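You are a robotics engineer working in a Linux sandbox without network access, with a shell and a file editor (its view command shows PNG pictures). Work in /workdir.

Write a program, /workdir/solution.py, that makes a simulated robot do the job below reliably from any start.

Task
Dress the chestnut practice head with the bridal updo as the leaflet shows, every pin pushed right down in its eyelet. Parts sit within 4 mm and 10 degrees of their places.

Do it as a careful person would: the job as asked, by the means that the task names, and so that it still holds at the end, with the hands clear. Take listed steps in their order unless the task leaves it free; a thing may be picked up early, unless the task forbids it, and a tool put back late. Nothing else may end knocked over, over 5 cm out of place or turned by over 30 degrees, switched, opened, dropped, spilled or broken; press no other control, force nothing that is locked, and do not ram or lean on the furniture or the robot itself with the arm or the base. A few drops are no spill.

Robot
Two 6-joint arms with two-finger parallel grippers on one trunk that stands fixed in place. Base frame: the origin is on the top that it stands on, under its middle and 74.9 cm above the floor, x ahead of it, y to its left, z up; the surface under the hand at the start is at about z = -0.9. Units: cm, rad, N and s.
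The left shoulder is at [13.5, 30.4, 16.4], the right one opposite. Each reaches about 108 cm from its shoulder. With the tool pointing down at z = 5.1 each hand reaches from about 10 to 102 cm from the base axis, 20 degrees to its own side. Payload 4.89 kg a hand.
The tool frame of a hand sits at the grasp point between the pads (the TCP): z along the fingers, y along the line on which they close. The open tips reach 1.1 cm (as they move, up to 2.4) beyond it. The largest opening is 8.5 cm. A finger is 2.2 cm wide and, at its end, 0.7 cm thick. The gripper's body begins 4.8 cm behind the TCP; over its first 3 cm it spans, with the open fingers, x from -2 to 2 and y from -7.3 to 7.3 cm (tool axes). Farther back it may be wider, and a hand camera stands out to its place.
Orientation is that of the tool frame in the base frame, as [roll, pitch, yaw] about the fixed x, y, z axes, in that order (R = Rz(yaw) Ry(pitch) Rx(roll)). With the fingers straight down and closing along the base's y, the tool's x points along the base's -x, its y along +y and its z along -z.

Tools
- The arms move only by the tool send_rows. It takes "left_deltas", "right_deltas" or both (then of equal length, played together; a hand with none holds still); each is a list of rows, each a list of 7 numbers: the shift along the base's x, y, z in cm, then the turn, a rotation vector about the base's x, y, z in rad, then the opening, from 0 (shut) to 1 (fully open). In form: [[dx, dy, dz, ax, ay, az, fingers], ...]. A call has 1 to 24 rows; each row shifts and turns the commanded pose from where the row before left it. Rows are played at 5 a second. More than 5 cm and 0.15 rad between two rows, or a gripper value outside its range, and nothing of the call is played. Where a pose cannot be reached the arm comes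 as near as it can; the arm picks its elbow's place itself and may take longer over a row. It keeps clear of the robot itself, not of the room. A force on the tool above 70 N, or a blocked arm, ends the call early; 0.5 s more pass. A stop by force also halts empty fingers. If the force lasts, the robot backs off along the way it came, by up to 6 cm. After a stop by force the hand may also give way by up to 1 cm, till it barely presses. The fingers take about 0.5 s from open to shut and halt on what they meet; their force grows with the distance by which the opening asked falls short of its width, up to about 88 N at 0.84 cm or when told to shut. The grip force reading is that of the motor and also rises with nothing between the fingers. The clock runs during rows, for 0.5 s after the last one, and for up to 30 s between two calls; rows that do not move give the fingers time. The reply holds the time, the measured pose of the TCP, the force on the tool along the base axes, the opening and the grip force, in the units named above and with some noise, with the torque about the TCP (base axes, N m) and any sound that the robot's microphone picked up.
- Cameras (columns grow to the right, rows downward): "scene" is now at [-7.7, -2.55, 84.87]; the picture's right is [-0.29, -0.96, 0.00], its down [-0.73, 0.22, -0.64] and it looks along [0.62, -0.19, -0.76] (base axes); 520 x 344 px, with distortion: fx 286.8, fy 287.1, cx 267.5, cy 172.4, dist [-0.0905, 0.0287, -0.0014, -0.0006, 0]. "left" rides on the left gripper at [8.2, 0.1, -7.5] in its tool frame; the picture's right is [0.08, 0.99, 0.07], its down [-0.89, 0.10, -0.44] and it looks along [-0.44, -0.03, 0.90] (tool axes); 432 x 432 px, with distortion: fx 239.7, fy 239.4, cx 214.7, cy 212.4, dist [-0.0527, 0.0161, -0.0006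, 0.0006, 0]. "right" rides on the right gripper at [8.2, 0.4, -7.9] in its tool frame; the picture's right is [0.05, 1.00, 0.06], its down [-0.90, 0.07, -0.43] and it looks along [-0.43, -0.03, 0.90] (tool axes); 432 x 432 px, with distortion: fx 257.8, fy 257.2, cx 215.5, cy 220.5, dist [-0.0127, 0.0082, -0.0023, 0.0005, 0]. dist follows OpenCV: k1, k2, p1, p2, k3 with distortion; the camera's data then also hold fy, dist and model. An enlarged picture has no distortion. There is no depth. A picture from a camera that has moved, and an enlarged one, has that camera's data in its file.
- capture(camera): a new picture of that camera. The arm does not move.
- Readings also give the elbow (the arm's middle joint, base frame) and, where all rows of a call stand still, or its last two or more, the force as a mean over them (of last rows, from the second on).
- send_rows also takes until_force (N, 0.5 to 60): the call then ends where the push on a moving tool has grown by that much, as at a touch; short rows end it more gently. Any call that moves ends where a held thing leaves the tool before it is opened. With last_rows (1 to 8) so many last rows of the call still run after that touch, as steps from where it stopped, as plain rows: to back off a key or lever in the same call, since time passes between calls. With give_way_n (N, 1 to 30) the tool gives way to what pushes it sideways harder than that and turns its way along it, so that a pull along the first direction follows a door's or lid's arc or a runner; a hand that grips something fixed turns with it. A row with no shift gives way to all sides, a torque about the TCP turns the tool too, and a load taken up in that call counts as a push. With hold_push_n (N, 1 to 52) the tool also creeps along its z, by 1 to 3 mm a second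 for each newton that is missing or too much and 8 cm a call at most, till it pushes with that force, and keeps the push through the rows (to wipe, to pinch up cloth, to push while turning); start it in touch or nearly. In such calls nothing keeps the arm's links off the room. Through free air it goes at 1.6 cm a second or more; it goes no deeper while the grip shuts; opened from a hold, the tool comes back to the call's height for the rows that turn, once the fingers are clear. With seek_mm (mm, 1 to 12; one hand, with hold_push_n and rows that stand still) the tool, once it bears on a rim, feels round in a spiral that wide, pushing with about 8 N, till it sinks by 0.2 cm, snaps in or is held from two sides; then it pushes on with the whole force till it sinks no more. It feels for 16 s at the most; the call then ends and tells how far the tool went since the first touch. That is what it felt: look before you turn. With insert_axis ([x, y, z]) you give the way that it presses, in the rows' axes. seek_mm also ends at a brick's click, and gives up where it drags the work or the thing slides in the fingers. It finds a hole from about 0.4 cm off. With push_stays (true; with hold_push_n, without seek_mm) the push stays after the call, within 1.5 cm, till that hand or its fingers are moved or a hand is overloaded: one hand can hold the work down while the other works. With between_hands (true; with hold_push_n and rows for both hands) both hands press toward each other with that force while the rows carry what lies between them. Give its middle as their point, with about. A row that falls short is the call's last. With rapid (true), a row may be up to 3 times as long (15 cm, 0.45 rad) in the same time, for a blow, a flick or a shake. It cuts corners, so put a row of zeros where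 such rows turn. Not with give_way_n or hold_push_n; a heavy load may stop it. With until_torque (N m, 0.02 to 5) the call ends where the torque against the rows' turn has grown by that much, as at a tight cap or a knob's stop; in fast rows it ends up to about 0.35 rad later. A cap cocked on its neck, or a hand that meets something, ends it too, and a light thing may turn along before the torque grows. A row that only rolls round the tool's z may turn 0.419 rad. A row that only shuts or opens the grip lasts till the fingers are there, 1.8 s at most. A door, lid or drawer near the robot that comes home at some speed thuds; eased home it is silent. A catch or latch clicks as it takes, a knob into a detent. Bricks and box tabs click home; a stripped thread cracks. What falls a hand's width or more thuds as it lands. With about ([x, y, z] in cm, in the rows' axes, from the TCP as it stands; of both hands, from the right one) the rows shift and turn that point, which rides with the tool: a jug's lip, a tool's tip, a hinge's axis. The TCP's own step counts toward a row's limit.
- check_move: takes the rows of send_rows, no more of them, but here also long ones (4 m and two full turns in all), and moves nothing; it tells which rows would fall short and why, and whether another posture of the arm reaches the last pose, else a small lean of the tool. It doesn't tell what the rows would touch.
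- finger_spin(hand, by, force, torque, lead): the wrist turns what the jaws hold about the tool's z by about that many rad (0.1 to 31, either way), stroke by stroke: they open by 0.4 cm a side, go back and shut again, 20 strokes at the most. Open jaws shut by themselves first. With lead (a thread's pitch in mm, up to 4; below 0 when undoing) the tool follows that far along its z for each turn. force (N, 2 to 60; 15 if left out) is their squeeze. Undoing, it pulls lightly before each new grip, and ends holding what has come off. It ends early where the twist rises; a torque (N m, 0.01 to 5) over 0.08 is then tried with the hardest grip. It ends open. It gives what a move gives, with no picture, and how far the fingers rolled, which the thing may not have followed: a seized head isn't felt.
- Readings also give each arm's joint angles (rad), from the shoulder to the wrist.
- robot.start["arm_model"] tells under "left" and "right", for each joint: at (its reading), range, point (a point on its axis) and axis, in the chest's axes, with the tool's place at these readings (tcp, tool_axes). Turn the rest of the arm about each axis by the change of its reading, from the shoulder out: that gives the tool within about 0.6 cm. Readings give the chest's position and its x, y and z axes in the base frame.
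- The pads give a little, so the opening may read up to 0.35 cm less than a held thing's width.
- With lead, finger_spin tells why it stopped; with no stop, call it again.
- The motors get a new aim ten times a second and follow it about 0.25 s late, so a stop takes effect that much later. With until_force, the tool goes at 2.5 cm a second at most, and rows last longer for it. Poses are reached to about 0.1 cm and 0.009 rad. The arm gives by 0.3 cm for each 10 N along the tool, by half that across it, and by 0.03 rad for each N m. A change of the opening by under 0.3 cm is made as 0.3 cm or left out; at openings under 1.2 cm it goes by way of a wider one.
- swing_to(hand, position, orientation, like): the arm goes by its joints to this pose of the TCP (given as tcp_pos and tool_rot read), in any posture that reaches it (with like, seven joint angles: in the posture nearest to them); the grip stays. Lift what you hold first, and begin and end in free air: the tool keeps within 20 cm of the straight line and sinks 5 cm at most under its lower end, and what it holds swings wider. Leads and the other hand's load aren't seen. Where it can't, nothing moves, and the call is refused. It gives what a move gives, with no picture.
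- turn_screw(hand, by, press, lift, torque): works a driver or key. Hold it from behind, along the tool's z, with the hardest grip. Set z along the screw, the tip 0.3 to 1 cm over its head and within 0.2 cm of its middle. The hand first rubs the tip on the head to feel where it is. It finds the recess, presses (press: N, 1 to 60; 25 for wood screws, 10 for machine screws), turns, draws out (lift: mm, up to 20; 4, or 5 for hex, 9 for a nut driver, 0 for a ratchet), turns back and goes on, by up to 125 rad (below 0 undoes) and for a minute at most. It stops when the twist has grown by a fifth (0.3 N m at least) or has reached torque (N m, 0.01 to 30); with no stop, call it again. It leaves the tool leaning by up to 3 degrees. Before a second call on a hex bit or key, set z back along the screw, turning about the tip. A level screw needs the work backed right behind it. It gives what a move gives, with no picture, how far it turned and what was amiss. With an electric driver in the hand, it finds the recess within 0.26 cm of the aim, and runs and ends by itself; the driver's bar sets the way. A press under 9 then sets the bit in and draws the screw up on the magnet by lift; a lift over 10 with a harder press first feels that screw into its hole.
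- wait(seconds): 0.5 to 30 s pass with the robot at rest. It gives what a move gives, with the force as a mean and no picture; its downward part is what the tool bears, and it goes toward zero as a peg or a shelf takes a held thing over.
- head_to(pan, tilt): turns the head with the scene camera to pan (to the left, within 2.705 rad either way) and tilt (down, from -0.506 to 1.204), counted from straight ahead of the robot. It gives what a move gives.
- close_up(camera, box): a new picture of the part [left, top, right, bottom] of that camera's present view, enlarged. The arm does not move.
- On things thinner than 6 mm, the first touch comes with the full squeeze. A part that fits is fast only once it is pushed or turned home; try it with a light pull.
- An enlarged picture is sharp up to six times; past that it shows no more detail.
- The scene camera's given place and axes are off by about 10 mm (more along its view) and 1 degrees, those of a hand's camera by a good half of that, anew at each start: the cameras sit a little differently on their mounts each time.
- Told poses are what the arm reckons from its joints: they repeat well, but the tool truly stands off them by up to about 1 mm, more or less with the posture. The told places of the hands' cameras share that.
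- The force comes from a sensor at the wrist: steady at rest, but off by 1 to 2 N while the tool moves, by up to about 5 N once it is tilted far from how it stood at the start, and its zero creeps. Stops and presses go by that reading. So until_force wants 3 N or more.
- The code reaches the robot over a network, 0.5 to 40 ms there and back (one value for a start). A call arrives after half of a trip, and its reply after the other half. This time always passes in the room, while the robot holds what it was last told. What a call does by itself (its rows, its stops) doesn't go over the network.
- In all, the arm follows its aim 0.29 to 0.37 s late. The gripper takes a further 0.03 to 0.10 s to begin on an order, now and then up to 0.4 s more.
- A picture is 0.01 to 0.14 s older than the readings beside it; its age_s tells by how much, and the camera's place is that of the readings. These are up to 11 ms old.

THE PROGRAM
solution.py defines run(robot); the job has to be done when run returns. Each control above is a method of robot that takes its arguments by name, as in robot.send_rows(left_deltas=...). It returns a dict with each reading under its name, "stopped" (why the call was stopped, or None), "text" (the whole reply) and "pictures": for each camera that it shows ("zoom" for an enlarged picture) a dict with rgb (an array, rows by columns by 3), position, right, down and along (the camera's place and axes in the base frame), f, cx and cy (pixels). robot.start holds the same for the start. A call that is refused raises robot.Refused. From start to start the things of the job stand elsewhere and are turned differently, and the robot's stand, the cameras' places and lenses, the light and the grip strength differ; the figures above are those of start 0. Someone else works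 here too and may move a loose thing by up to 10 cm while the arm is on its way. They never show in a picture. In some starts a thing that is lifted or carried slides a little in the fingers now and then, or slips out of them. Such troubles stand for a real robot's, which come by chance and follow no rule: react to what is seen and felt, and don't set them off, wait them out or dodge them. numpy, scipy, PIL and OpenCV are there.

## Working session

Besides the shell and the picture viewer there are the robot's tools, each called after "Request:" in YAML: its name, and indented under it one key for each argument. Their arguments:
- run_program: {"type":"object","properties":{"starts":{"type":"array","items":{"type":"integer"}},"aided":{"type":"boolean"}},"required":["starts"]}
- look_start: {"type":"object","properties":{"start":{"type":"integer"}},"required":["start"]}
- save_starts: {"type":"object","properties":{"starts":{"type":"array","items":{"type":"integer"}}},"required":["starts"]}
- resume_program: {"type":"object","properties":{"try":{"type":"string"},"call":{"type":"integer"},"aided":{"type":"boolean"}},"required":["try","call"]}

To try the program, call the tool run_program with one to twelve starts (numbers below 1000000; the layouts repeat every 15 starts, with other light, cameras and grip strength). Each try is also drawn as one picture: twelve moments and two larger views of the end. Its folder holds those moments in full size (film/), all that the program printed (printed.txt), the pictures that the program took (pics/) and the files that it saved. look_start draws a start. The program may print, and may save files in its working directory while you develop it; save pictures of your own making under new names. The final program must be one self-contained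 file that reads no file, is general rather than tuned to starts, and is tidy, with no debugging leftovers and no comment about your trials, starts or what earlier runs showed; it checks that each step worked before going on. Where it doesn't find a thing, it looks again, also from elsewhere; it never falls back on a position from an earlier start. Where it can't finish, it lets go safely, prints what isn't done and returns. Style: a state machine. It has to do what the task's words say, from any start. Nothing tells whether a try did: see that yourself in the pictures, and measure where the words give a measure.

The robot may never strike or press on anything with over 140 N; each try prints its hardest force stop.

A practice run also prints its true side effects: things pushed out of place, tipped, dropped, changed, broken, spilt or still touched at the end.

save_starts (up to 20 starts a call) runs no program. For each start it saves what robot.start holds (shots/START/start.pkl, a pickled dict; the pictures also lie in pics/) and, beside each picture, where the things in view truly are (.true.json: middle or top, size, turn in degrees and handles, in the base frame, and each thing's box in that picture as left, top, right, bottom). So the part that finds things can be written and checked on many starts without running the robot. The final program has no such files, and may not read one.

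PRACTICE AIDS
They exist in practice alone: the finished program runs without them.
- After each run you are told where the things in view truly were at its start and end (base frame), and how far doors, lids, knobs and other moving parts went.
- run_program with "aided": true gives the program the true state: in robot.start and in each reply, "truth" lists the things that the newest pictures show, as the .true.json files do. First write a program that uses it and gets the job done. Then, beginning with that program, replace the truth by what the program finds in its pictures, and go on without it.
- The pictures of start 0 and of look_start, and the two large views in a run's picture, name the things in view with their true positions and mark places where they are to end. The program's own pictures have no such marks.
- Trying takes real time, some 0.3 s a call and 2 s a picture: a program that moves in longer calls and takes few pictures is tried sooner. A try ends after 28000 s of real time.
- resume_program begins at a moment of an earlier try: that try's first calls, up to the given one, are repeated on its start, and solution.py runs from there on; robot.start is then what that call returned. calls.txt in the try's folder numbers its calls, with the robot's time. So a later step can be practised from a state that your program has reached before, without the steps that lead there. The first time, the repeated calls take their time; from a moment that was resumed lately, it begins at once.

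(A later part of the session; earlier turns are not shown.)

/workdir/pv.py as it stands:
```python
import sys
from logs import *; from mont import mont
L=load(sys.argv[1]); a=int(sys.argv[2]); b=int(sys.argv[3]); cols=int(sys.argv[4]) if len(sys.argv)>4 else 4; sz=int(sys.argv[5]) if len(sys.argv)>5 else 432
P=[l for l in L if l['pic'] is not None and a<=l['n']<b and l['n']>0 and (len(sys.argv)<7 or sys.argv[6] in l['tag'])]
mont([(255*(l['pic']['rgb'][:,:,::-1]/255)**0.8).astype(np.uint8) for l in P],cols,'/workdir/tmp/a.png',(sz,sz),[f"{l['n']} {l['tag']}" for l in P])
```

```bash
cd /workdir && python pv.py runs/045_start44 90 163 5 320; grep -n "def fit_held_pin" -A50 src/e_find.py
```

```text
156:def fit_held_pin(expected, pictures, squeeze):
157-    """The pin between the fingers. It may have slid or swung, but hardly along `squeeze`, on which they close."""
158-    def score(centres, frames, spread):
159-        return (outline_scores(shape.pieces[:-1], centres, frames, pictures, spread, doubt=0.3)
160-                + 0.4 * outline_scores(shape.bulk, centres, frames, pictures, spread, doubt=0.3)
161-                - norm(centres - expected.centre) ** 2 - 0.5 * angle_between(frames[:, :, 2], expected.axis)
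162-                - np.minimum(40 * (frames[:, :, 2] @ squeeze) ** 2, 0.8))
163-
164-    shape, ways = expected.shape, all_ways(3000)
165-    return swing_pin(shape, expected.centre, score, ways[angle_between(ways, expected.axis) < 1.1])
166-
167-
168-def brass_behind(picture, pin):
169-    """How much of the ground beside a pin's shaft is broad and brass-coloured, so that it could pass for the shaft."""
170-    along, aside = grid(np.linspace(pin.shape.bottom, pin.shape.collar - 0.6, 8), np.linspace(-0.7, 0.7, 15))
171-    points = pin.centre + np.outer(along, pin.axis) + np.outer(aside, unit(np.cross(pin.axis, pin.centre - picture.place)))
172-    broad = opened(picture.material("brass")[..., 0] > 0.4, 0.4 * picture.pixels_per_cm(pin.centre))
173-    return sample(broad.astype(np.float32), picture.project(points)).mean()
174-
175-
176-def register(picture, eyelet, scale):
177-    """Shifts the picture's camera so that an eyelet shows at its known place, if it shows clearly."""
178-    rim = Piece("brass", [(0, 0, z, EYELET_RADIUS * scale) for z in (0, -0.12)], 24, 0.14)
179-    _, seen, axes = climb(lambda centres, frames, spread: outline_scores([rim], centres, frames, [picture], spread),
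180-                          eyelet, np.eye(3), 0.12, 0, np.geomspace(0.15, 0.05, 6))
181-    shift, sight = eyelet - seen, unit(eyelet - picture.place)
182-    shift -= sight * (shift @ sight)
183-    if outline_scores([rim], seen[None], axes[None], [picture], 0.1)[0] > 1.0 and norm(shift) < 0.4:
184-        picture.place = picture.place + shift
185-
186-
187-def head_likeness(material, radius, pictures, points, obstacles):
188-    """How much each point looks like the middle of a ball of this material, over the pictures that have it in view."""
189-    values = []
190-    for picture in pictures:
191-        spokes = radius * heading(np.arange(8) * np.pi / 4) @ picture.axes.T
192-        inside, outside = (sample(picture.material(material), picture.project(points[:, None] + k * spokes))[..., 0]
193-                           for k in (0.5, 1.4))
194-        value = inside.mean(1) - np.sort(outside, 1)[:, 2:7].mean(1)
195-        values.append(np.where(in_sight(picture.place, points, obstacles) > 0.2, value, np.nan))
196-    return np.nansum(values, 0) / (np.isfinite(values).sum(0) + 0.7)
197-
198-
199-def find_pin_heads(shape, pictures, points, obstacles):
200-    """Those of the points at which the head of such a pin seems to be, the likeliest first, with their likeness.
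201-
202-    A pearl is told by its lit side or, if it stands on its head, by its collar.
203-    """
204-    likeness = np.zeros(len(points))
205-    for material, rise, worth in (("gleam", 0, 1), ("brass", 0.6, 0.7)) if shape.name == "pearl" else ((shape.material, 0, 1),):
206-        likely = fused(pictures, material, points + rise * UP) > 0.12
```

View /workdir/tmp/a.png

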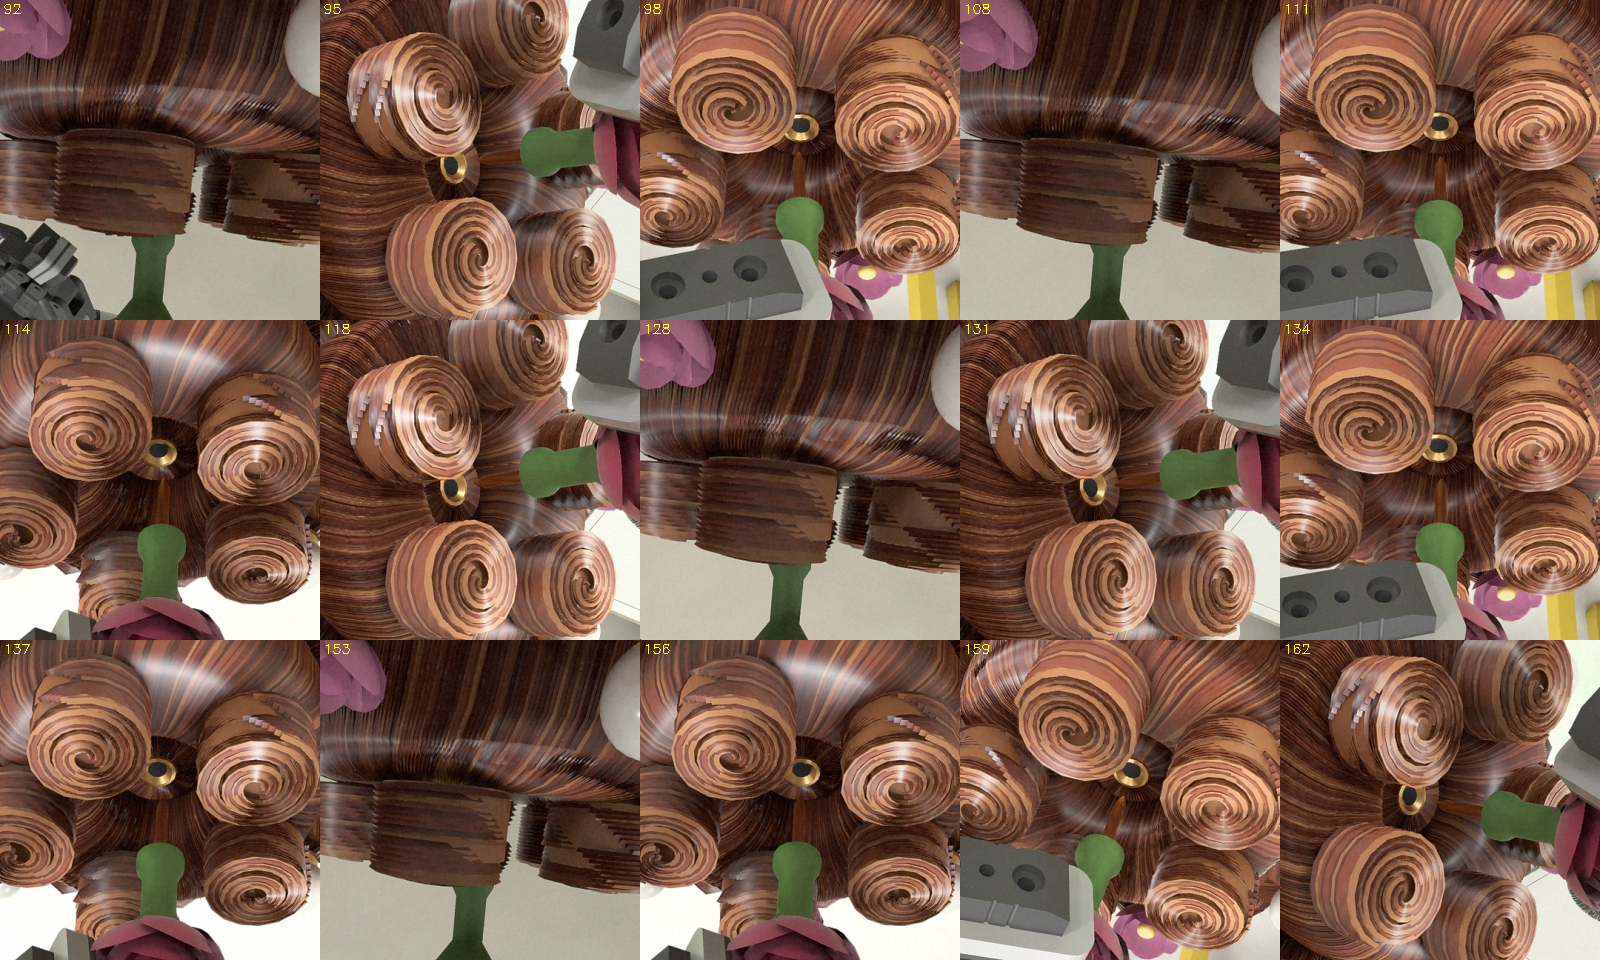

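```bash
cd /workdir && wc -l src/*.py && grep -n "def feel_in" -A70 src/h_job.py
```

```text
   309 src/a_core.py
    73 src/b_cam.py
   202 src/c_see.py
   222 src/d_shape.py
    20 src/dbg.py
    89 src/dbg2.py
   230 src/e_find.py
   298 src/f_arm.py
   156 src/g_bench.py
   318 src/g_plan.py
   481 src/h_job.py
    12 src/x.py
    38 src/x0.py
    66 src/x1.py
    24 src/x2.py
    19 src/x3.py
    72 src/x4.py
    33 src/x5.py
    33 src/x6.py
  2695 total
374:    def feel_in(self, rim):
375-        """Lowers the part past its seat's rim, whose slope pushes a near miss toward the hole. Returns whether it is in."""
376-        arm, axes = self.arm, self.put.axes
377-        for _ in range(4):
378-            arm.slide(rim + 0.3 * UP, axes)
379-            arm.slide(rim - 0.9 * UP, axes, 0.12, 3)
380-            if arm.place[2] < rim[2] - 0.75:
381-                return True
382-            arm.slide(arm.place - 0.12 * UP, until_force=8)
383-            pressed = arm.steady_force()
384-            arm.slide(rim + UP, until_force=15)
385-            push = pressed - arm.steady_force()
386-            if norm(push[:2]) < max(1.0, 0.4 * push[2]):
387-                break
388-            rim = rim + 0.15 * unit(push * [1, 1, 0])
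389-        return False
390-
391-    def check_hoop(self):
392-        """Makes sure that the bun or ring lies level on the head; where that is in doubt, it is patted down."""
393-        hoop, self.shaken = self.seat, set(self.bench.worn)
394-        if not self.see_worn(hoop, 0.55):
395-            for spot in hoop.landmarks()[::2]:
396-                stance = self.reach_over(hoop, spot, 5.0)
397-                self.arm.slide(stance.place - 0.5 * UP, stance.axes, 0.3, 6)
398-                self.arm.back_off()
399-            if not self.see_worn(hoop):
400-                self.bench.worn.pop()
401-                raise Mislaid(f"the {hoop.name} is not on the head")
402-        return self.inspect
403-
404-    def see_worn(self, hoop, least_share=0.3):
405-        """Finds how the bun or ring sits on the head by its free eyelets. Returns whether they were seen."""
406-        vacant = self.bench.vacant(hoop.landmarks())
407-        eyelets = list(itertools.compress(hoop.shape.pieces[1:], vacant))
408-        views = self.look_at(hoop, hoop.landmarks()[vacant])
409-        guesses = [Thing(hoop.shape, hoop.centre, turn(UP, spin) @ hoop.axes)
410-                   for spin in np.linspace(-0.3, 0.3, 5) * hoop.shape.pitch]
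411-        seen = max((refit(guess, eyelets, views, [0.3, 0.3, 0], [0, 0, 0.05]) for guess in guesses),
412-                   key=lambda fit: fit.share(views, eyelets) - 0.3 * norm(fit.centre - hoop.centre))
413-        if seen.share(views, eyelets) < least_share:
414-            return False
415-        self.bench.move_worn(hoop, seen)
416-        self.shaken.discard(hoop)
417-        return True
418-
419-    def press(self):
420-        """Pushes the pin right down with the shut fingertips; where they stop tells whether it is home."""
421-        pin = self.seat
422-        stance = self.reach_over(pin, pin.centre + pin.shape.top * UP, 2.5)
423-        for force in (6, 25, 6):
424-            self.arm.slide(stance.place - (0.5 + 0.04 * force) * UP, stance.axes, 0.2, force)
425-            proud = self.arm.place[2] - stance.place[2]
426-            self.arm.back_off()
427-            if force < 10 and not 0.15 < proud < pin.shape.collar - pin.shape.bottom - 0.5:
428-                break
429-        if not -0.6 < proud < 0.35:
430-            self.bench.worn.pop()
431-            raise Mislaid(f"the {pin.name} is not in its eyelet")
432-        return self.inspect
433-
434-    def reach_over(self, thing, spot, height):
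435-        """Brings the shut fingertips of the handier arm over a spot on a worn thing. Returns their stance at the spot."""
436-        poses, choices = Poses(spot, turn(UP, np.arange(24) * np.pi / 12), 0, height), []
437-        for arm, hold in itertools.product(self.arms, pressing_holds()):
438-            stance = best_stance(arm, hold, thing.shape, poses, self.bench.obstacles(thing))
439-            if stance:
440-                detour = norm(turn_between(arm.axes, stance.axes)) if arm is self.arm else 4
441-                choices.append((hold.cost + stance.cost + detour, arm, stance))
442-        if not choices:
443-            raise Setback(f"there is no way to press the {thing.name}")
444-        _, self.arm, stance = min(choices, key=lambda choice: choice[0])
```

```bash
cd /workdir && cat src/h_job.py
```

```text
# ---------------------------------------------------------------- the job

class Job:
    """The state machine. Each state is a method that returns the next state."""
    MOST_SETBACKS = 30
    # For the left arm, from the head's foot: where the camera goes and what it looks at. The right arm mirrors them.
    SURVEY = (((12, 16, 45), (2, 16, 0)), ((14, 44, 45), (-4, 32, 0)), ((-12, 58, 45), (-18, 36, 0)),
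              ((-24, 38, 48), (-2, 26, 0)), ((-30, 8, 48), (-14, 10, 0)), ((-16, 35, 66), (-32, 35, 8)))

    def __init__(self, robot):
        self.robot, self.random = robot, np.random.default_rng(0)
        self.bench = Bench(np.array([80.0, 0, 22]), 0.0)
        self.arms = [Arm(robot, hand, self.obstacles) for hand in HANDS]
        self.arms[0].partner, self.arms[1].partner = self.arms[::-1]
        self.part = self.move = self.hold = self.seat = self.put = None
        self.hair, self.shaken = {}, set()
        self.surveys = self.setbacks = self.retries = self.misses = self.detours = 0
        self.gauged = self.direct = self.room_made = False
        self.in_doubt = True

    def obstacles(self):
        return self.bench.obstacles()

    def park(self):
        for arm in (self.arm, self.arm.partner):
            arm.park()

    def run(self):
        state = self.find_head
        while state:
            state = self.step(state)
        if self.bench.wanted():
            print("Not done:", ", ".join(self.bench.wanted()))

    def step(self, state):
        try:
            return state()
        except (Setback, self.robot.Refused) as trouble:
            print(f"Setback in {state.__name__}: {trouble}.")
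            self.setbacks += 1
            self.in_doubt |= isinstance(trouble, Mislaid)
            return self.recover if self.setbacks < self.MOST_SETBACKS + 5 else None

    # -- states that find the work

    def find_head(self):
        self.park()
        for pan, tilt in ((0.0, 0.85), (0.3, 0.75), (-0.3, 0.75), (0.0, 0.6)):
            self.robot.head_to(pan=pan, tilt=tilt)
            found = find_head_roughly(Picture(self.robot.capture(camera="scene")["pictures"]["scene"], np.zeros(6)))
            if found:
                self.bench, self.hair = Bench(*found), {}
                return self.calibrate
        raise Setback("the head was not found")

    def calibrate(self):
        """Looks at the stub's eyelet from all sides: that gives its place and the errors of the cameras' mounts."""
        tops, hair = [], {}
        for arm in self.arms:
            arm.partner.park()
            fit = self.fit_mount(arm)
            tops.append(fit.point)
            self.bench = Bench(np.mean(tops, 0), self.bench.direction)
            angles, radii = grid(np.arange(60) * np.pi / 30, np.arange(2, 5.5, 0.3))
            hair[arm] = colours([view for view, _ in fit.views], fit.point - 2.7 * UP + heading(angles) * radii[:, None])
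        if norm(tops[0] - tops[1]) > 0.5:
            raise Setback("the two cameras disagree about the stub")
        self.hair = hair
        return self.survey

    def fit_mount(self, arm):
        fit, sights, eyes = MountFit(self.bench.top), sights_round((0.7, 0.95, 1.25), 12), []
        arm.fix = fit.fix
        for _ in range(16):
            if len(fit.views) < 3:
                aims = ((0, -0.25),) if len(fit.views) < 2 else ((-0.5, -0.5), (0.5, -0.5), (0, 0.12), (-0.5, 0), (0.5, 0))
                distances = (22, 28) if len(fit.views) < 2 else (14, 19, 30)
                postures = np.vstack([arm.viewpoints(fit.point, sights, distance, aim)[0]
                                      for distance in distances for aim in aims])
            cameras = arm.camera_pose(*arm.linkage.pose(postures))
            merits = fit.gain(*cameras) - 0.3 * arm.effort(postures) - sum(9 * (norm(cameras[0] - eye) < 4) for eye in eyes)
            arm.travel(postures[np.argmax(merits + self.random.uniform(0, 0.3, len(merits)))])
            width, least_score = ((20, 0.33), (14, 0.33), (6, 0.2))[min(len(fit.views), 2)]
            picture = arm.close_up(fit.point, width)
            eyes.append(picture.place)
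            eyelet = find_eyelet(picture, fit.point, width, least_score)
            if eyelet is not None:
                fit.add(picture, picture.project(eyelet))
                arm.fix = fit.fix
                if len(fit.views) > 1:
                    self.bench.set_head(fit.point)
            if np.sum(fit.misses < 0.12) >= 9:
                return fit
        raise Setback(f"the {arm.hand} camera does not find the stub's eyelet")

    def survey(self):
        """Looks over the whole table, each time from somewhat other places, and takes stock."""
        bench, pictures = self.bench, []
        for arm in self.arms[::-1]:
            mirror, own = np.array([1, np.sign(arm.linkage.base[1]), 1]), []
            arm.set_grip(MAX_OPENING)
            arm.partner.park()
            for view in self.SURVEY:
                view = view + self.random.uniform(-1, 1, (2, 3)) * [(12, 12, 4), (6, 6, 0)] * min(self.surveys, 1)
                arm.look_from(*bench.at(mirror * view))
                own += arm.overview()
            arm.palette.learn(self.hair[arm], colours(own, bench.area(1.0, (-22, 14), (-45, 45))))
            pictures += own
        self.surveys += 1
        mask_above(pictures, [bench.head] + bench.worn, bench.floor + 5)
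        if not self.gauged:
            self.gauge(pictures)
        bench.take_stock(pictures)
        if not bench.next_parts() or (bench.missing() and self.surveys < 3):
            raise Mislaid(f"not every {bench.missing()[0]} was found")
        self.in_doubt = False
        return self.inspect

    def gauge(self, pictures):
        """Finds the size of the things from how far the ring lies below the stub, and the way that the head faces."""
        bench = self.bench
        places = bench.area(1.0)
        ring = find_hoop(bench.kit["ring"], pictures, places[norm(places - bench.at((0, 0, 0))) > 10])
        if ring is None:
            raise Mislaid("the ring was not found")
        views = self.look_at(ring, ring.landmarks())
        ring = max((fit_hoop(kit(scale)["ring"], ring.centre, views) for scale in np.arange(0.88, 1.13, 0.015)),
                   key=lambda fit: fit.share(views, fit.shape.pieces[1:], 0.08))
        scale = (bench.top[2] - ring.centre[2] - ring.shape.top) / 20.9
        if abs(scale - ring.shape.scale) > 0.035:
            raise Mislaid("the ring's size does not agree with the head's")
        bench.set_head(bench.top, scale)
        screw = find_screws(pictures, bench.head, bench.scale)
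        if screw is None:
            raise Mislaid("the screws of the head's foot were not found")
        bench.direction, self.gauged = wrap(screw - np.pi / 4, np.pi / 2), True

    def look_at(self, thing, points):
        """Close pictures of a thing from two sides, by the nearer arm if that gets a plain view of the points."""
        others = self.bench.things(thing)
        blockers = [obstacle for other in others for obstacle in other.obstacles()]
        pictures = []
        for _ in range(2):
            views = []
            for arm in sorted(self.arms, key=lambda arm: norm(arm.linkage.base - thing.centre) - 15 * (arm is self.arm)):
                if not views or views[0][1] > 0.3:
                    in_the_way = blockers + arm.partner.body(0)
                    views.append((*arm.best_view(points, in_the_way, (0.65, 0.9, 1.15, 1.4), (27, 38), pictures), arm))
            posture, _, arm = min(views, key=lambda view: view[1])
            if posture is None:
                raise Setback(f"there is no view of the {thing.name}")
            arm.travel(posture)
            pictures.append(arm.close_up(thing.centre, 2 * thing.shape.section.reach + 4))
        mask_above(pictures, [other for other in others if not isinstance(other.shape, Pin)], thing.centre[2] + 1)
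        return pictures

    # -- states that fetch a part

    def inspect(self):
        """Chooses the next part, one that lies badly before one that stands, and finds its exact pose."""
        bench = self.bench
        if not bench.wanted():
            return self.finish
        if not bench.next_parts():
            return self.survey
        part = self.part = min(bench.next_parts(),
                               key=lambda thing: 3 * bench.troubles(thing) + thing.axis[2] - 2 * (thing is self.part))
        is_pin = isinstance(part.shape, Pin)
        if is_pin and bench.bearer(part.name) in self.shaken:
            self.see_worn(bench.bearer(part.name))
        views = self.look_at(part, part.landmarks())
        seen = bench.locate(part, views)
        bulk, shaft = seen.share(views, part.shape.bulk, 0.4), is_pin * seen.share(views, part.shape.pieces[:1])
        if bulk * (1 + 2.5 * shaft) < (0.35 if bench.troubles(part) else 0.5):
            raise Mislaid(f"the {part.name} is not where it was")
        part.centre, part.axes = seen.centre, seen.axes
        return self.plan

    def plan(self):
        """Plans to bring the part straight to a seat, or else to a better place on the table."""
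        bench, part = self.bench, self.part
        obstacles, seats = bench.obstacles(part), Poses.into(*bench.seats(), 3.0)
        holds = holds_for(part.shape)
        for hold in holds:
            hold.cost += self.random.uniform(0, 4 * bench.troubles(part))

        def aside(arm):
            return resting_poses(arm, part, bench)

        direct = plan_move(self.arms, part, holds, Poses.of(part, 36), lambda arm: seats, obstacles)
        self.move, patience = direct, 4 + 3 * self.detours
        if not direct or direct.cost > patience + 4:
            detour = plan_move(self.arms, part, holds, Poses.of(part, 36), aside, obstacles)
            if isinstance(part.shape, Pin) and (not detour or detour.take.cost > 4.5):
                detour = min(filter(None, (detour, plan_rescue(self.arms, part, aside, bench))),
                             key=lambda move: move.take.cost - 2 * (move is detour), default=None)
            if detour and (not direct or detour.cost + patience < direct.cost):
                self.move = detour
        if not self.move and not self.room_made:
            return self.make_room
        if not self.move:
            raise Setback(f"there is no way to take the {part.name}")
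        self.arm, self.put, self.direct = self.move.arm, self.move.put, self.move is direct
        return self.pick

    def make_room(self):
        """Sets the leaflet a little aside, where it keeps the arm from the part. That is done once at the most."""
        self.park()
        move, leaflet = plan_room(self.arms, self.part, self.bench), self.bench.fittings[0]
        if not move:
            raise Setback(f"there is no way to take the {self.part.name}")
        arm, take, put = move.arm, move.take, move.put
        self.arm = arm
        arm.set_grip(take.opening)
        arm.go_to(take.place + take.empty_way, take.axes)
        if not arm.slide(take.place, take.axes):
            raise Setback("the fingers met something at the leaflet")
        arm.set_grip(0)
        arm.settle()
        self.room_made = arm.grips()
        if self.room_made:
            arm.slide(take.place + take.loaded_way, until_force=20)
            arm.slide(put.place + put.loaded_way, put.axes, 0.4, 12)
            arm.slide(arm.place - put.loaded_way, step=0.25, until_force=20)
            self.bench.fittings[0] = take.hold.carried(leaflet.shape, arm)
        arm.set_grip(put.opening)
        arm.slide(arm.place + put.empty_way)
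        if not self.room_made:
            raise Setback("the fingers missed the leaflet")
        return self.inspect

    def pick(self):
        arm, take, part = self.arm, self.move.take, self.part
        arm.set_grip(take.opening)
        arm.go_to(take.place + take.empty_way, take.axes)
        picture = arm.close_up(part.centre, 2 * part.shape.section.reach + 2)
        borne_out = max(part.share([picture], part.shape.bulk, 0.5), 0.75 * part.share([picture], part.shape.pieces[:1]))
        if borne_out < 0.3 / (1 + 3 * self.bench.troubles(part)):
            raise Setback(f"the {part.name} seems to have moved")
        arm.slide(take.place + 0.2 * take.empty_way, take.axes) and arm.slide(take.place, take.axes, 0.25)
        if norm(arm.place - take.place) > 0.45:
            raise Mislaid(f"the fingers met something at the {part.name}")
        arm.set_grip(take.hold.width - (0.9 * part.shape.radius if part.name == "curl" else 0.8))
        arm.settle()
        if not arm.grips():
            raise Mislaid(f"the fingers missed the {part.name}")
        self.hold, arm.load = take.hold.as_seen(part, arm), take.hold.load(part.shape)
        self.retries = self.misses = 0
        self.bench.loose.remove(part)
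        if not arm.slide(arm.place + take.loaded_way, until_force=15) or not arm.grips():
            arm.set_grip(take.opening)
            raise Mislaid(f"the {part.name} did not come along")
        return self.carry

    def carry(self):
        arm, put = self.arm, self.put
        arm.go_to(put.place + put.loaded_way, put.axes)
        if not arm.grips():
            raise Mislaid(f"the {self.part.name} slipped out")
        return self.align if self.direct else self.lay_down

    def lay_down(self):
        arm, put, part = self.arm, self.put, self.part
        arm.slide(put.place + UP, put.axes) and arm.slide(put.place, put.axes, 0.25, 3)
        laid = self.hold.carried(part.shape, arm)
        part.centre, part.axes = laid.centre, laid.axes
        self.let_go()
        self.bench.loose.append(part)
        self.detours += 1
        if self.detours > 4:
            raise Setback(f"the {part.name} finds no good place on the table")
        return self.inspect

    def let_go(self):
        arm = self.arm
        arm.set_grip(self.hold.width + self.hold.plays[-1])
        self.hold, arm.load = None, arm.load[:0]
        arm.slide(arm.place + self.put.empty_way, until_force=10)

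    # -- states that fit a part

    def align(self):
        """Holds the part just over its seat, sees how it truly sits in the fingers, and sets it right."""
        arm, bench, put = self.arm, self.bench, self.put
        seats, depth = bench.seats()
        self.seat = min(seats, key=lambda seat: norm(seat.centre - put.centre))
        arm.slide(self.at_rim() + UP, put.axes)
        held = self.see_held()
        if held is None:
            return self.try_again()
        self.hold = self.hold.as_seen(held, arm)
        held = self.hold.carried(held.shape, arm)
        # The part is set upright, or else as nearly upright as its loose fit needs.
        lean = unit(held.axis * [1, 1, 0]) * min(norm(held.axis[:2]), 0.06)
        goals = [Poses.into([self.seat], depth, 1.0, swung(held.axes, way), 10) for way in (UP, UP + lean)]
        stances = [best_stance(arm, self.hold, held.shape, poses, bench.obstacles()) for poses in goals]
        if not any(stances):
            raise Setback(f"the {held.name} sits badly in the fingers")
        self.put = min(filter(None, stances), key=lambda stance: stance.cost + 2 * (stance is stances[1]))
        if norm(turn_between(arm.axes, self.put.axes)) < 0.25:
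            return self.lower
        arm.slide(arm.place + 2 * UP)
        arm.go_to(self.at_rim() + 3 * UP, self.put.axes)
        return self.try_again()

    def at_rim(self):
        """Where the tool is when the held part is about to enter its seat."""
        return self.put.place + (self.seat.centre[2] - self.put.centre[2] + self.bench.seats()[1]) * UP

    def try_again(self):
        self.retries += 1
        if self.retries > 5:
            raise Setback(f"the {self.part.name} does not go in")
        return self.align

    def see_held(self):
        """The held part as its own hand's camera and the other one show it; for a retry it takes a view more."""
        arm, watcher, shape = self.arm, self.arm.partner, self.part.shape
        expected = self.hold.carried(shape, arm)
        blockers = self.bench.obstacles()[1:] + arm.fingers() + expected.bulk()
        if isinstance(shape, Hoop):
            points, width, elevations = expected.landmarks(), 2 * shape.radius + 3, (0.6, 0.8, 1.0)
        else:
            eyelet = self.seat.centre + shape.collar * UP
            points = np.vstack([eyelet + 0.3 * UP, expected.centre + np.c_[[shape.bottom, shape.bottom + 1.2]] * expected.axis])
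            width, elevations = 8, (0.3, 0.45, 0.6, 0.8)
        picture, plain, partial, spoilt = arm.close_up(points.mean(0), width), [], [], []
        if in_sight(picture.place, points, blockers, 0.9).min() < 0:
            picture, partial = None, [picture]
        while len(plain) < 2 + min(self.retries, 1):
            if picture is None:
                posture, _ = watcher.best_view(points, blockers + arm.body(0), elevations, (24, 32), plain, spoilt)
                if posture is None:
                    raise Setback(f"there is no view of the held {shape.name}")
                watcher.travel(posture)
                picture = watcher.close_up(points.mean(0), width)
            confusing = isinstance(shape, Pin) and len(spoilt) < 3 and brass_behind(picture, expected) > 0.13
            (spoilt if confusing else plain).append(picture)
            picture = None
        views = partial + plain
        if isinstance(shape, Hoop):
            held, telling = refit(expected, shape.pieces[1:], views, 0.3, 0.05), shape.pieces[1:]
        else:
            for picture in views:
                register(picture, eyelet, shape.scale)
            held, telling = fit_held_pin(expected, views, arm.axes[:, 1]), shape.pieces[:-1]
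        return held if held.share(plain, telling) > 0.25 / (1 + self.retries) else None

    def lower(self):
        """Lowers the part into its seat, after each miss a little to another side, and lets it go.

        A pin that is half in pulls its bun or ring into place, if that sits askew.
        """
        arm, put, is_pin = self.arm, self.put, isinstance(self.part.shape, Pin)
        rim = self.at_rim() + min(0.11 * self.misses, 0.24) * heading(2.4 * self.misses)
        arm.slide(rim + 0.7 * UP, put.axes)
        if not self.feel_in(rim):
            self.misses += 1
            return self.try_again()
        shift = self.bench.correction(self.seat) if is_pin else np.zeros(3)
        if shift.any():
            arm.slide(arm.place + shift, put.axes, 0.1, 3)
        arm.slide(np.r_[arm.place[:2], put.place[2]], put.axes, 0.25, 3)
        self.let_go()
        self.bench.worn.append(self.seat)
        self.detours = 0
        if shift.any():
            self.see_worn(self.bench.bearer(self.seat.name))
        return self.press if is_pin else self.check_hoop

    def feel_in(self, rim):
        """Lowers the part past its seat's rim, whose slope pushes a near miss toward the hole. Returns whether it is in."""
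        arm, axes = self.arm, self.put.axes
        for _ in range(4):
            arm.slide(rim + 0.3 * UP, axes)
            arm.slide(rim - 0.9 * UP, axes, 0.12, 3)
            if arm.place[2] < rim[2] - 0.75:
                return True
            arm.slide(arm.place - 0.12 * UP, until_force=8)
            pressed = arm.steady_force()
            arm.slide(rim + UP, until_force=15)
            push = pressed - arm.steady_force()
            if norm(push[:2]) < max(1.0, 0.4 * push[2]):
                break
            rim = rim + 0.15 * unit(push * [1, 1, 0])
        return False

    def check_hoop(self):
        """Makes sure that the bun or ring lies level on the head; where that is in doubt, it is patted down."""
        hoop, self.shaken = self.seat, set(self.bench.worn)
        if not self.see_worn(hoop, 0.55):
            for spot in hoop.landmarks()[::2]:
                stance = self.reach_over(hoop, spot, 5.0)
                self.arm.slide(stance.place - 0.5 * UP, stance.axes, 0.3, 6)
                self.arm.back_off()
            if not self.see_worn(hoop):
                self.bench.worn.pop()
                raise Mislaid(f"the {hoop.name} is not on the head")
        return self.inspect

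    def see_worn(self, hoop, least_share=0.3):
        """Finds how the bun or ring sits on the head by its free eyelets. Returns whether they were seen."""
        vacant = self.bench.vacant(hoop.landmarks())
        eyelets = list(itertools.compress(hoop.shape.pieces[1:], vacant))
        views = self.look_at(hoop, hoop.landmarks()[vacant])
        guesses = [Thing(hoop.shape, hoop.centre, turn(UP, spin) @ hoop.axes)
                   for spin in np.linspace(-0.3, 0.3, 5) * hoop.shape.pitch]
        seen = max((refit(guess, eyelets, views, [0.3, 0.3, 0], [0, 0, 0.05]) for guess in guesses),
                   key=lambda fit: fit.share(views, eyelets) - 0.3 * norm(fit.centre - hoop.centre))
        if seen.share(views, eyelets) < least_share:
            return False
        self.bench.move_worn(hoop, seen)
        self.shaken.discard(hoop)
        return True

    def press(self):
        """Pushes the pin right down with the shut fingertips; where they stop tells whether it is home."""
        pin = self.seat
        stance = self.reach_over(pin, pin.centre + pin.shape.top * UP, 2.5)
        for force in (6, 25, 6):
            self.arm.slide(stance.place - (0.5 + 0.04 * force) * UP, stance.axes, 0.2, force)
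            proud = self.arm.place[2] - stance.place[2]
            self.arm.back_off()
            if force < 10 and not 0.15 < proud < pin.shape.collar - pin.shape.bottom - 0.5:
                break
        if not -0.6 < proud < 0.35:
            self.bench.worn.pop()
            raise Mislaid(f"the {pin.name} is not in its eyelet")
        return self.inspect

    def reach_over(self, thing, spot, height):
        """Brings the shut fingertips of the handier arm over a spot on a worn thing. Returns their stance at the spot."""
        poses, choices = Poses(spot, turn(UP, np.arange(24) * np.pi / 12), 0, height), []
        for arm, hold in itertools.product(self.arms, pressing_holds()):
            stance = best_stance(arm, hold, thing.shape, poses, self.bench.obstacles(thing))
            if stance:
                detour = norm(turn_between(arm.axes, stance.axes)) if arm is self.arm else 4
                choices.append((hold.cost + stance.cost + detour, arm, stance))
        if not choices:
            raise Setback(f"there is no way to press the {thing.name}")
        _, self.arm, stance = min(choices, key=lambda choice: choice[0])
        self.arm.set_grip(0)
        self.arm.go_to(stance.place + stance.loaded_way, stance.axes)
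        return stance

    # -- states that end things

    def recover(self):
        """Gets the hand into free air and chooses where to take the job up again."""
        arm = self.arm
        arm.settle()
        self.shaken = set(self.bench.worn[:2])
        if self.part:
            self.bench.trouble_spots.append(self.part.centre)
        if self.hold and not arm.grips():
            self.hold, arm.load, self.in_doubt = None, arm.load[:0], True
        arm.back_off()
        if self.hold:
            return self.set_aside
        if self.setbacks >= self.MOST_SETBACKS:
            return self.finish
        if not self.hair:
            return self.find_head
        return self.survey if self.in_doubt else self.inspect

    def set_aside(self):
        """Plans to lay the held part on the table, or else to put it back."""
        rest = resting_poses(self.arm, self.hold.carried(self.part.shape, self.arm), self.bench)
        self.put = best_stance(self.arm, self.hold, self.part.shape, rest, self.bench.obstacles()) or self.move.take
        self.direct = False
        return self.carry

    def finish(self):
        self.park()


def run(robot):
    Job(robot).run()
```

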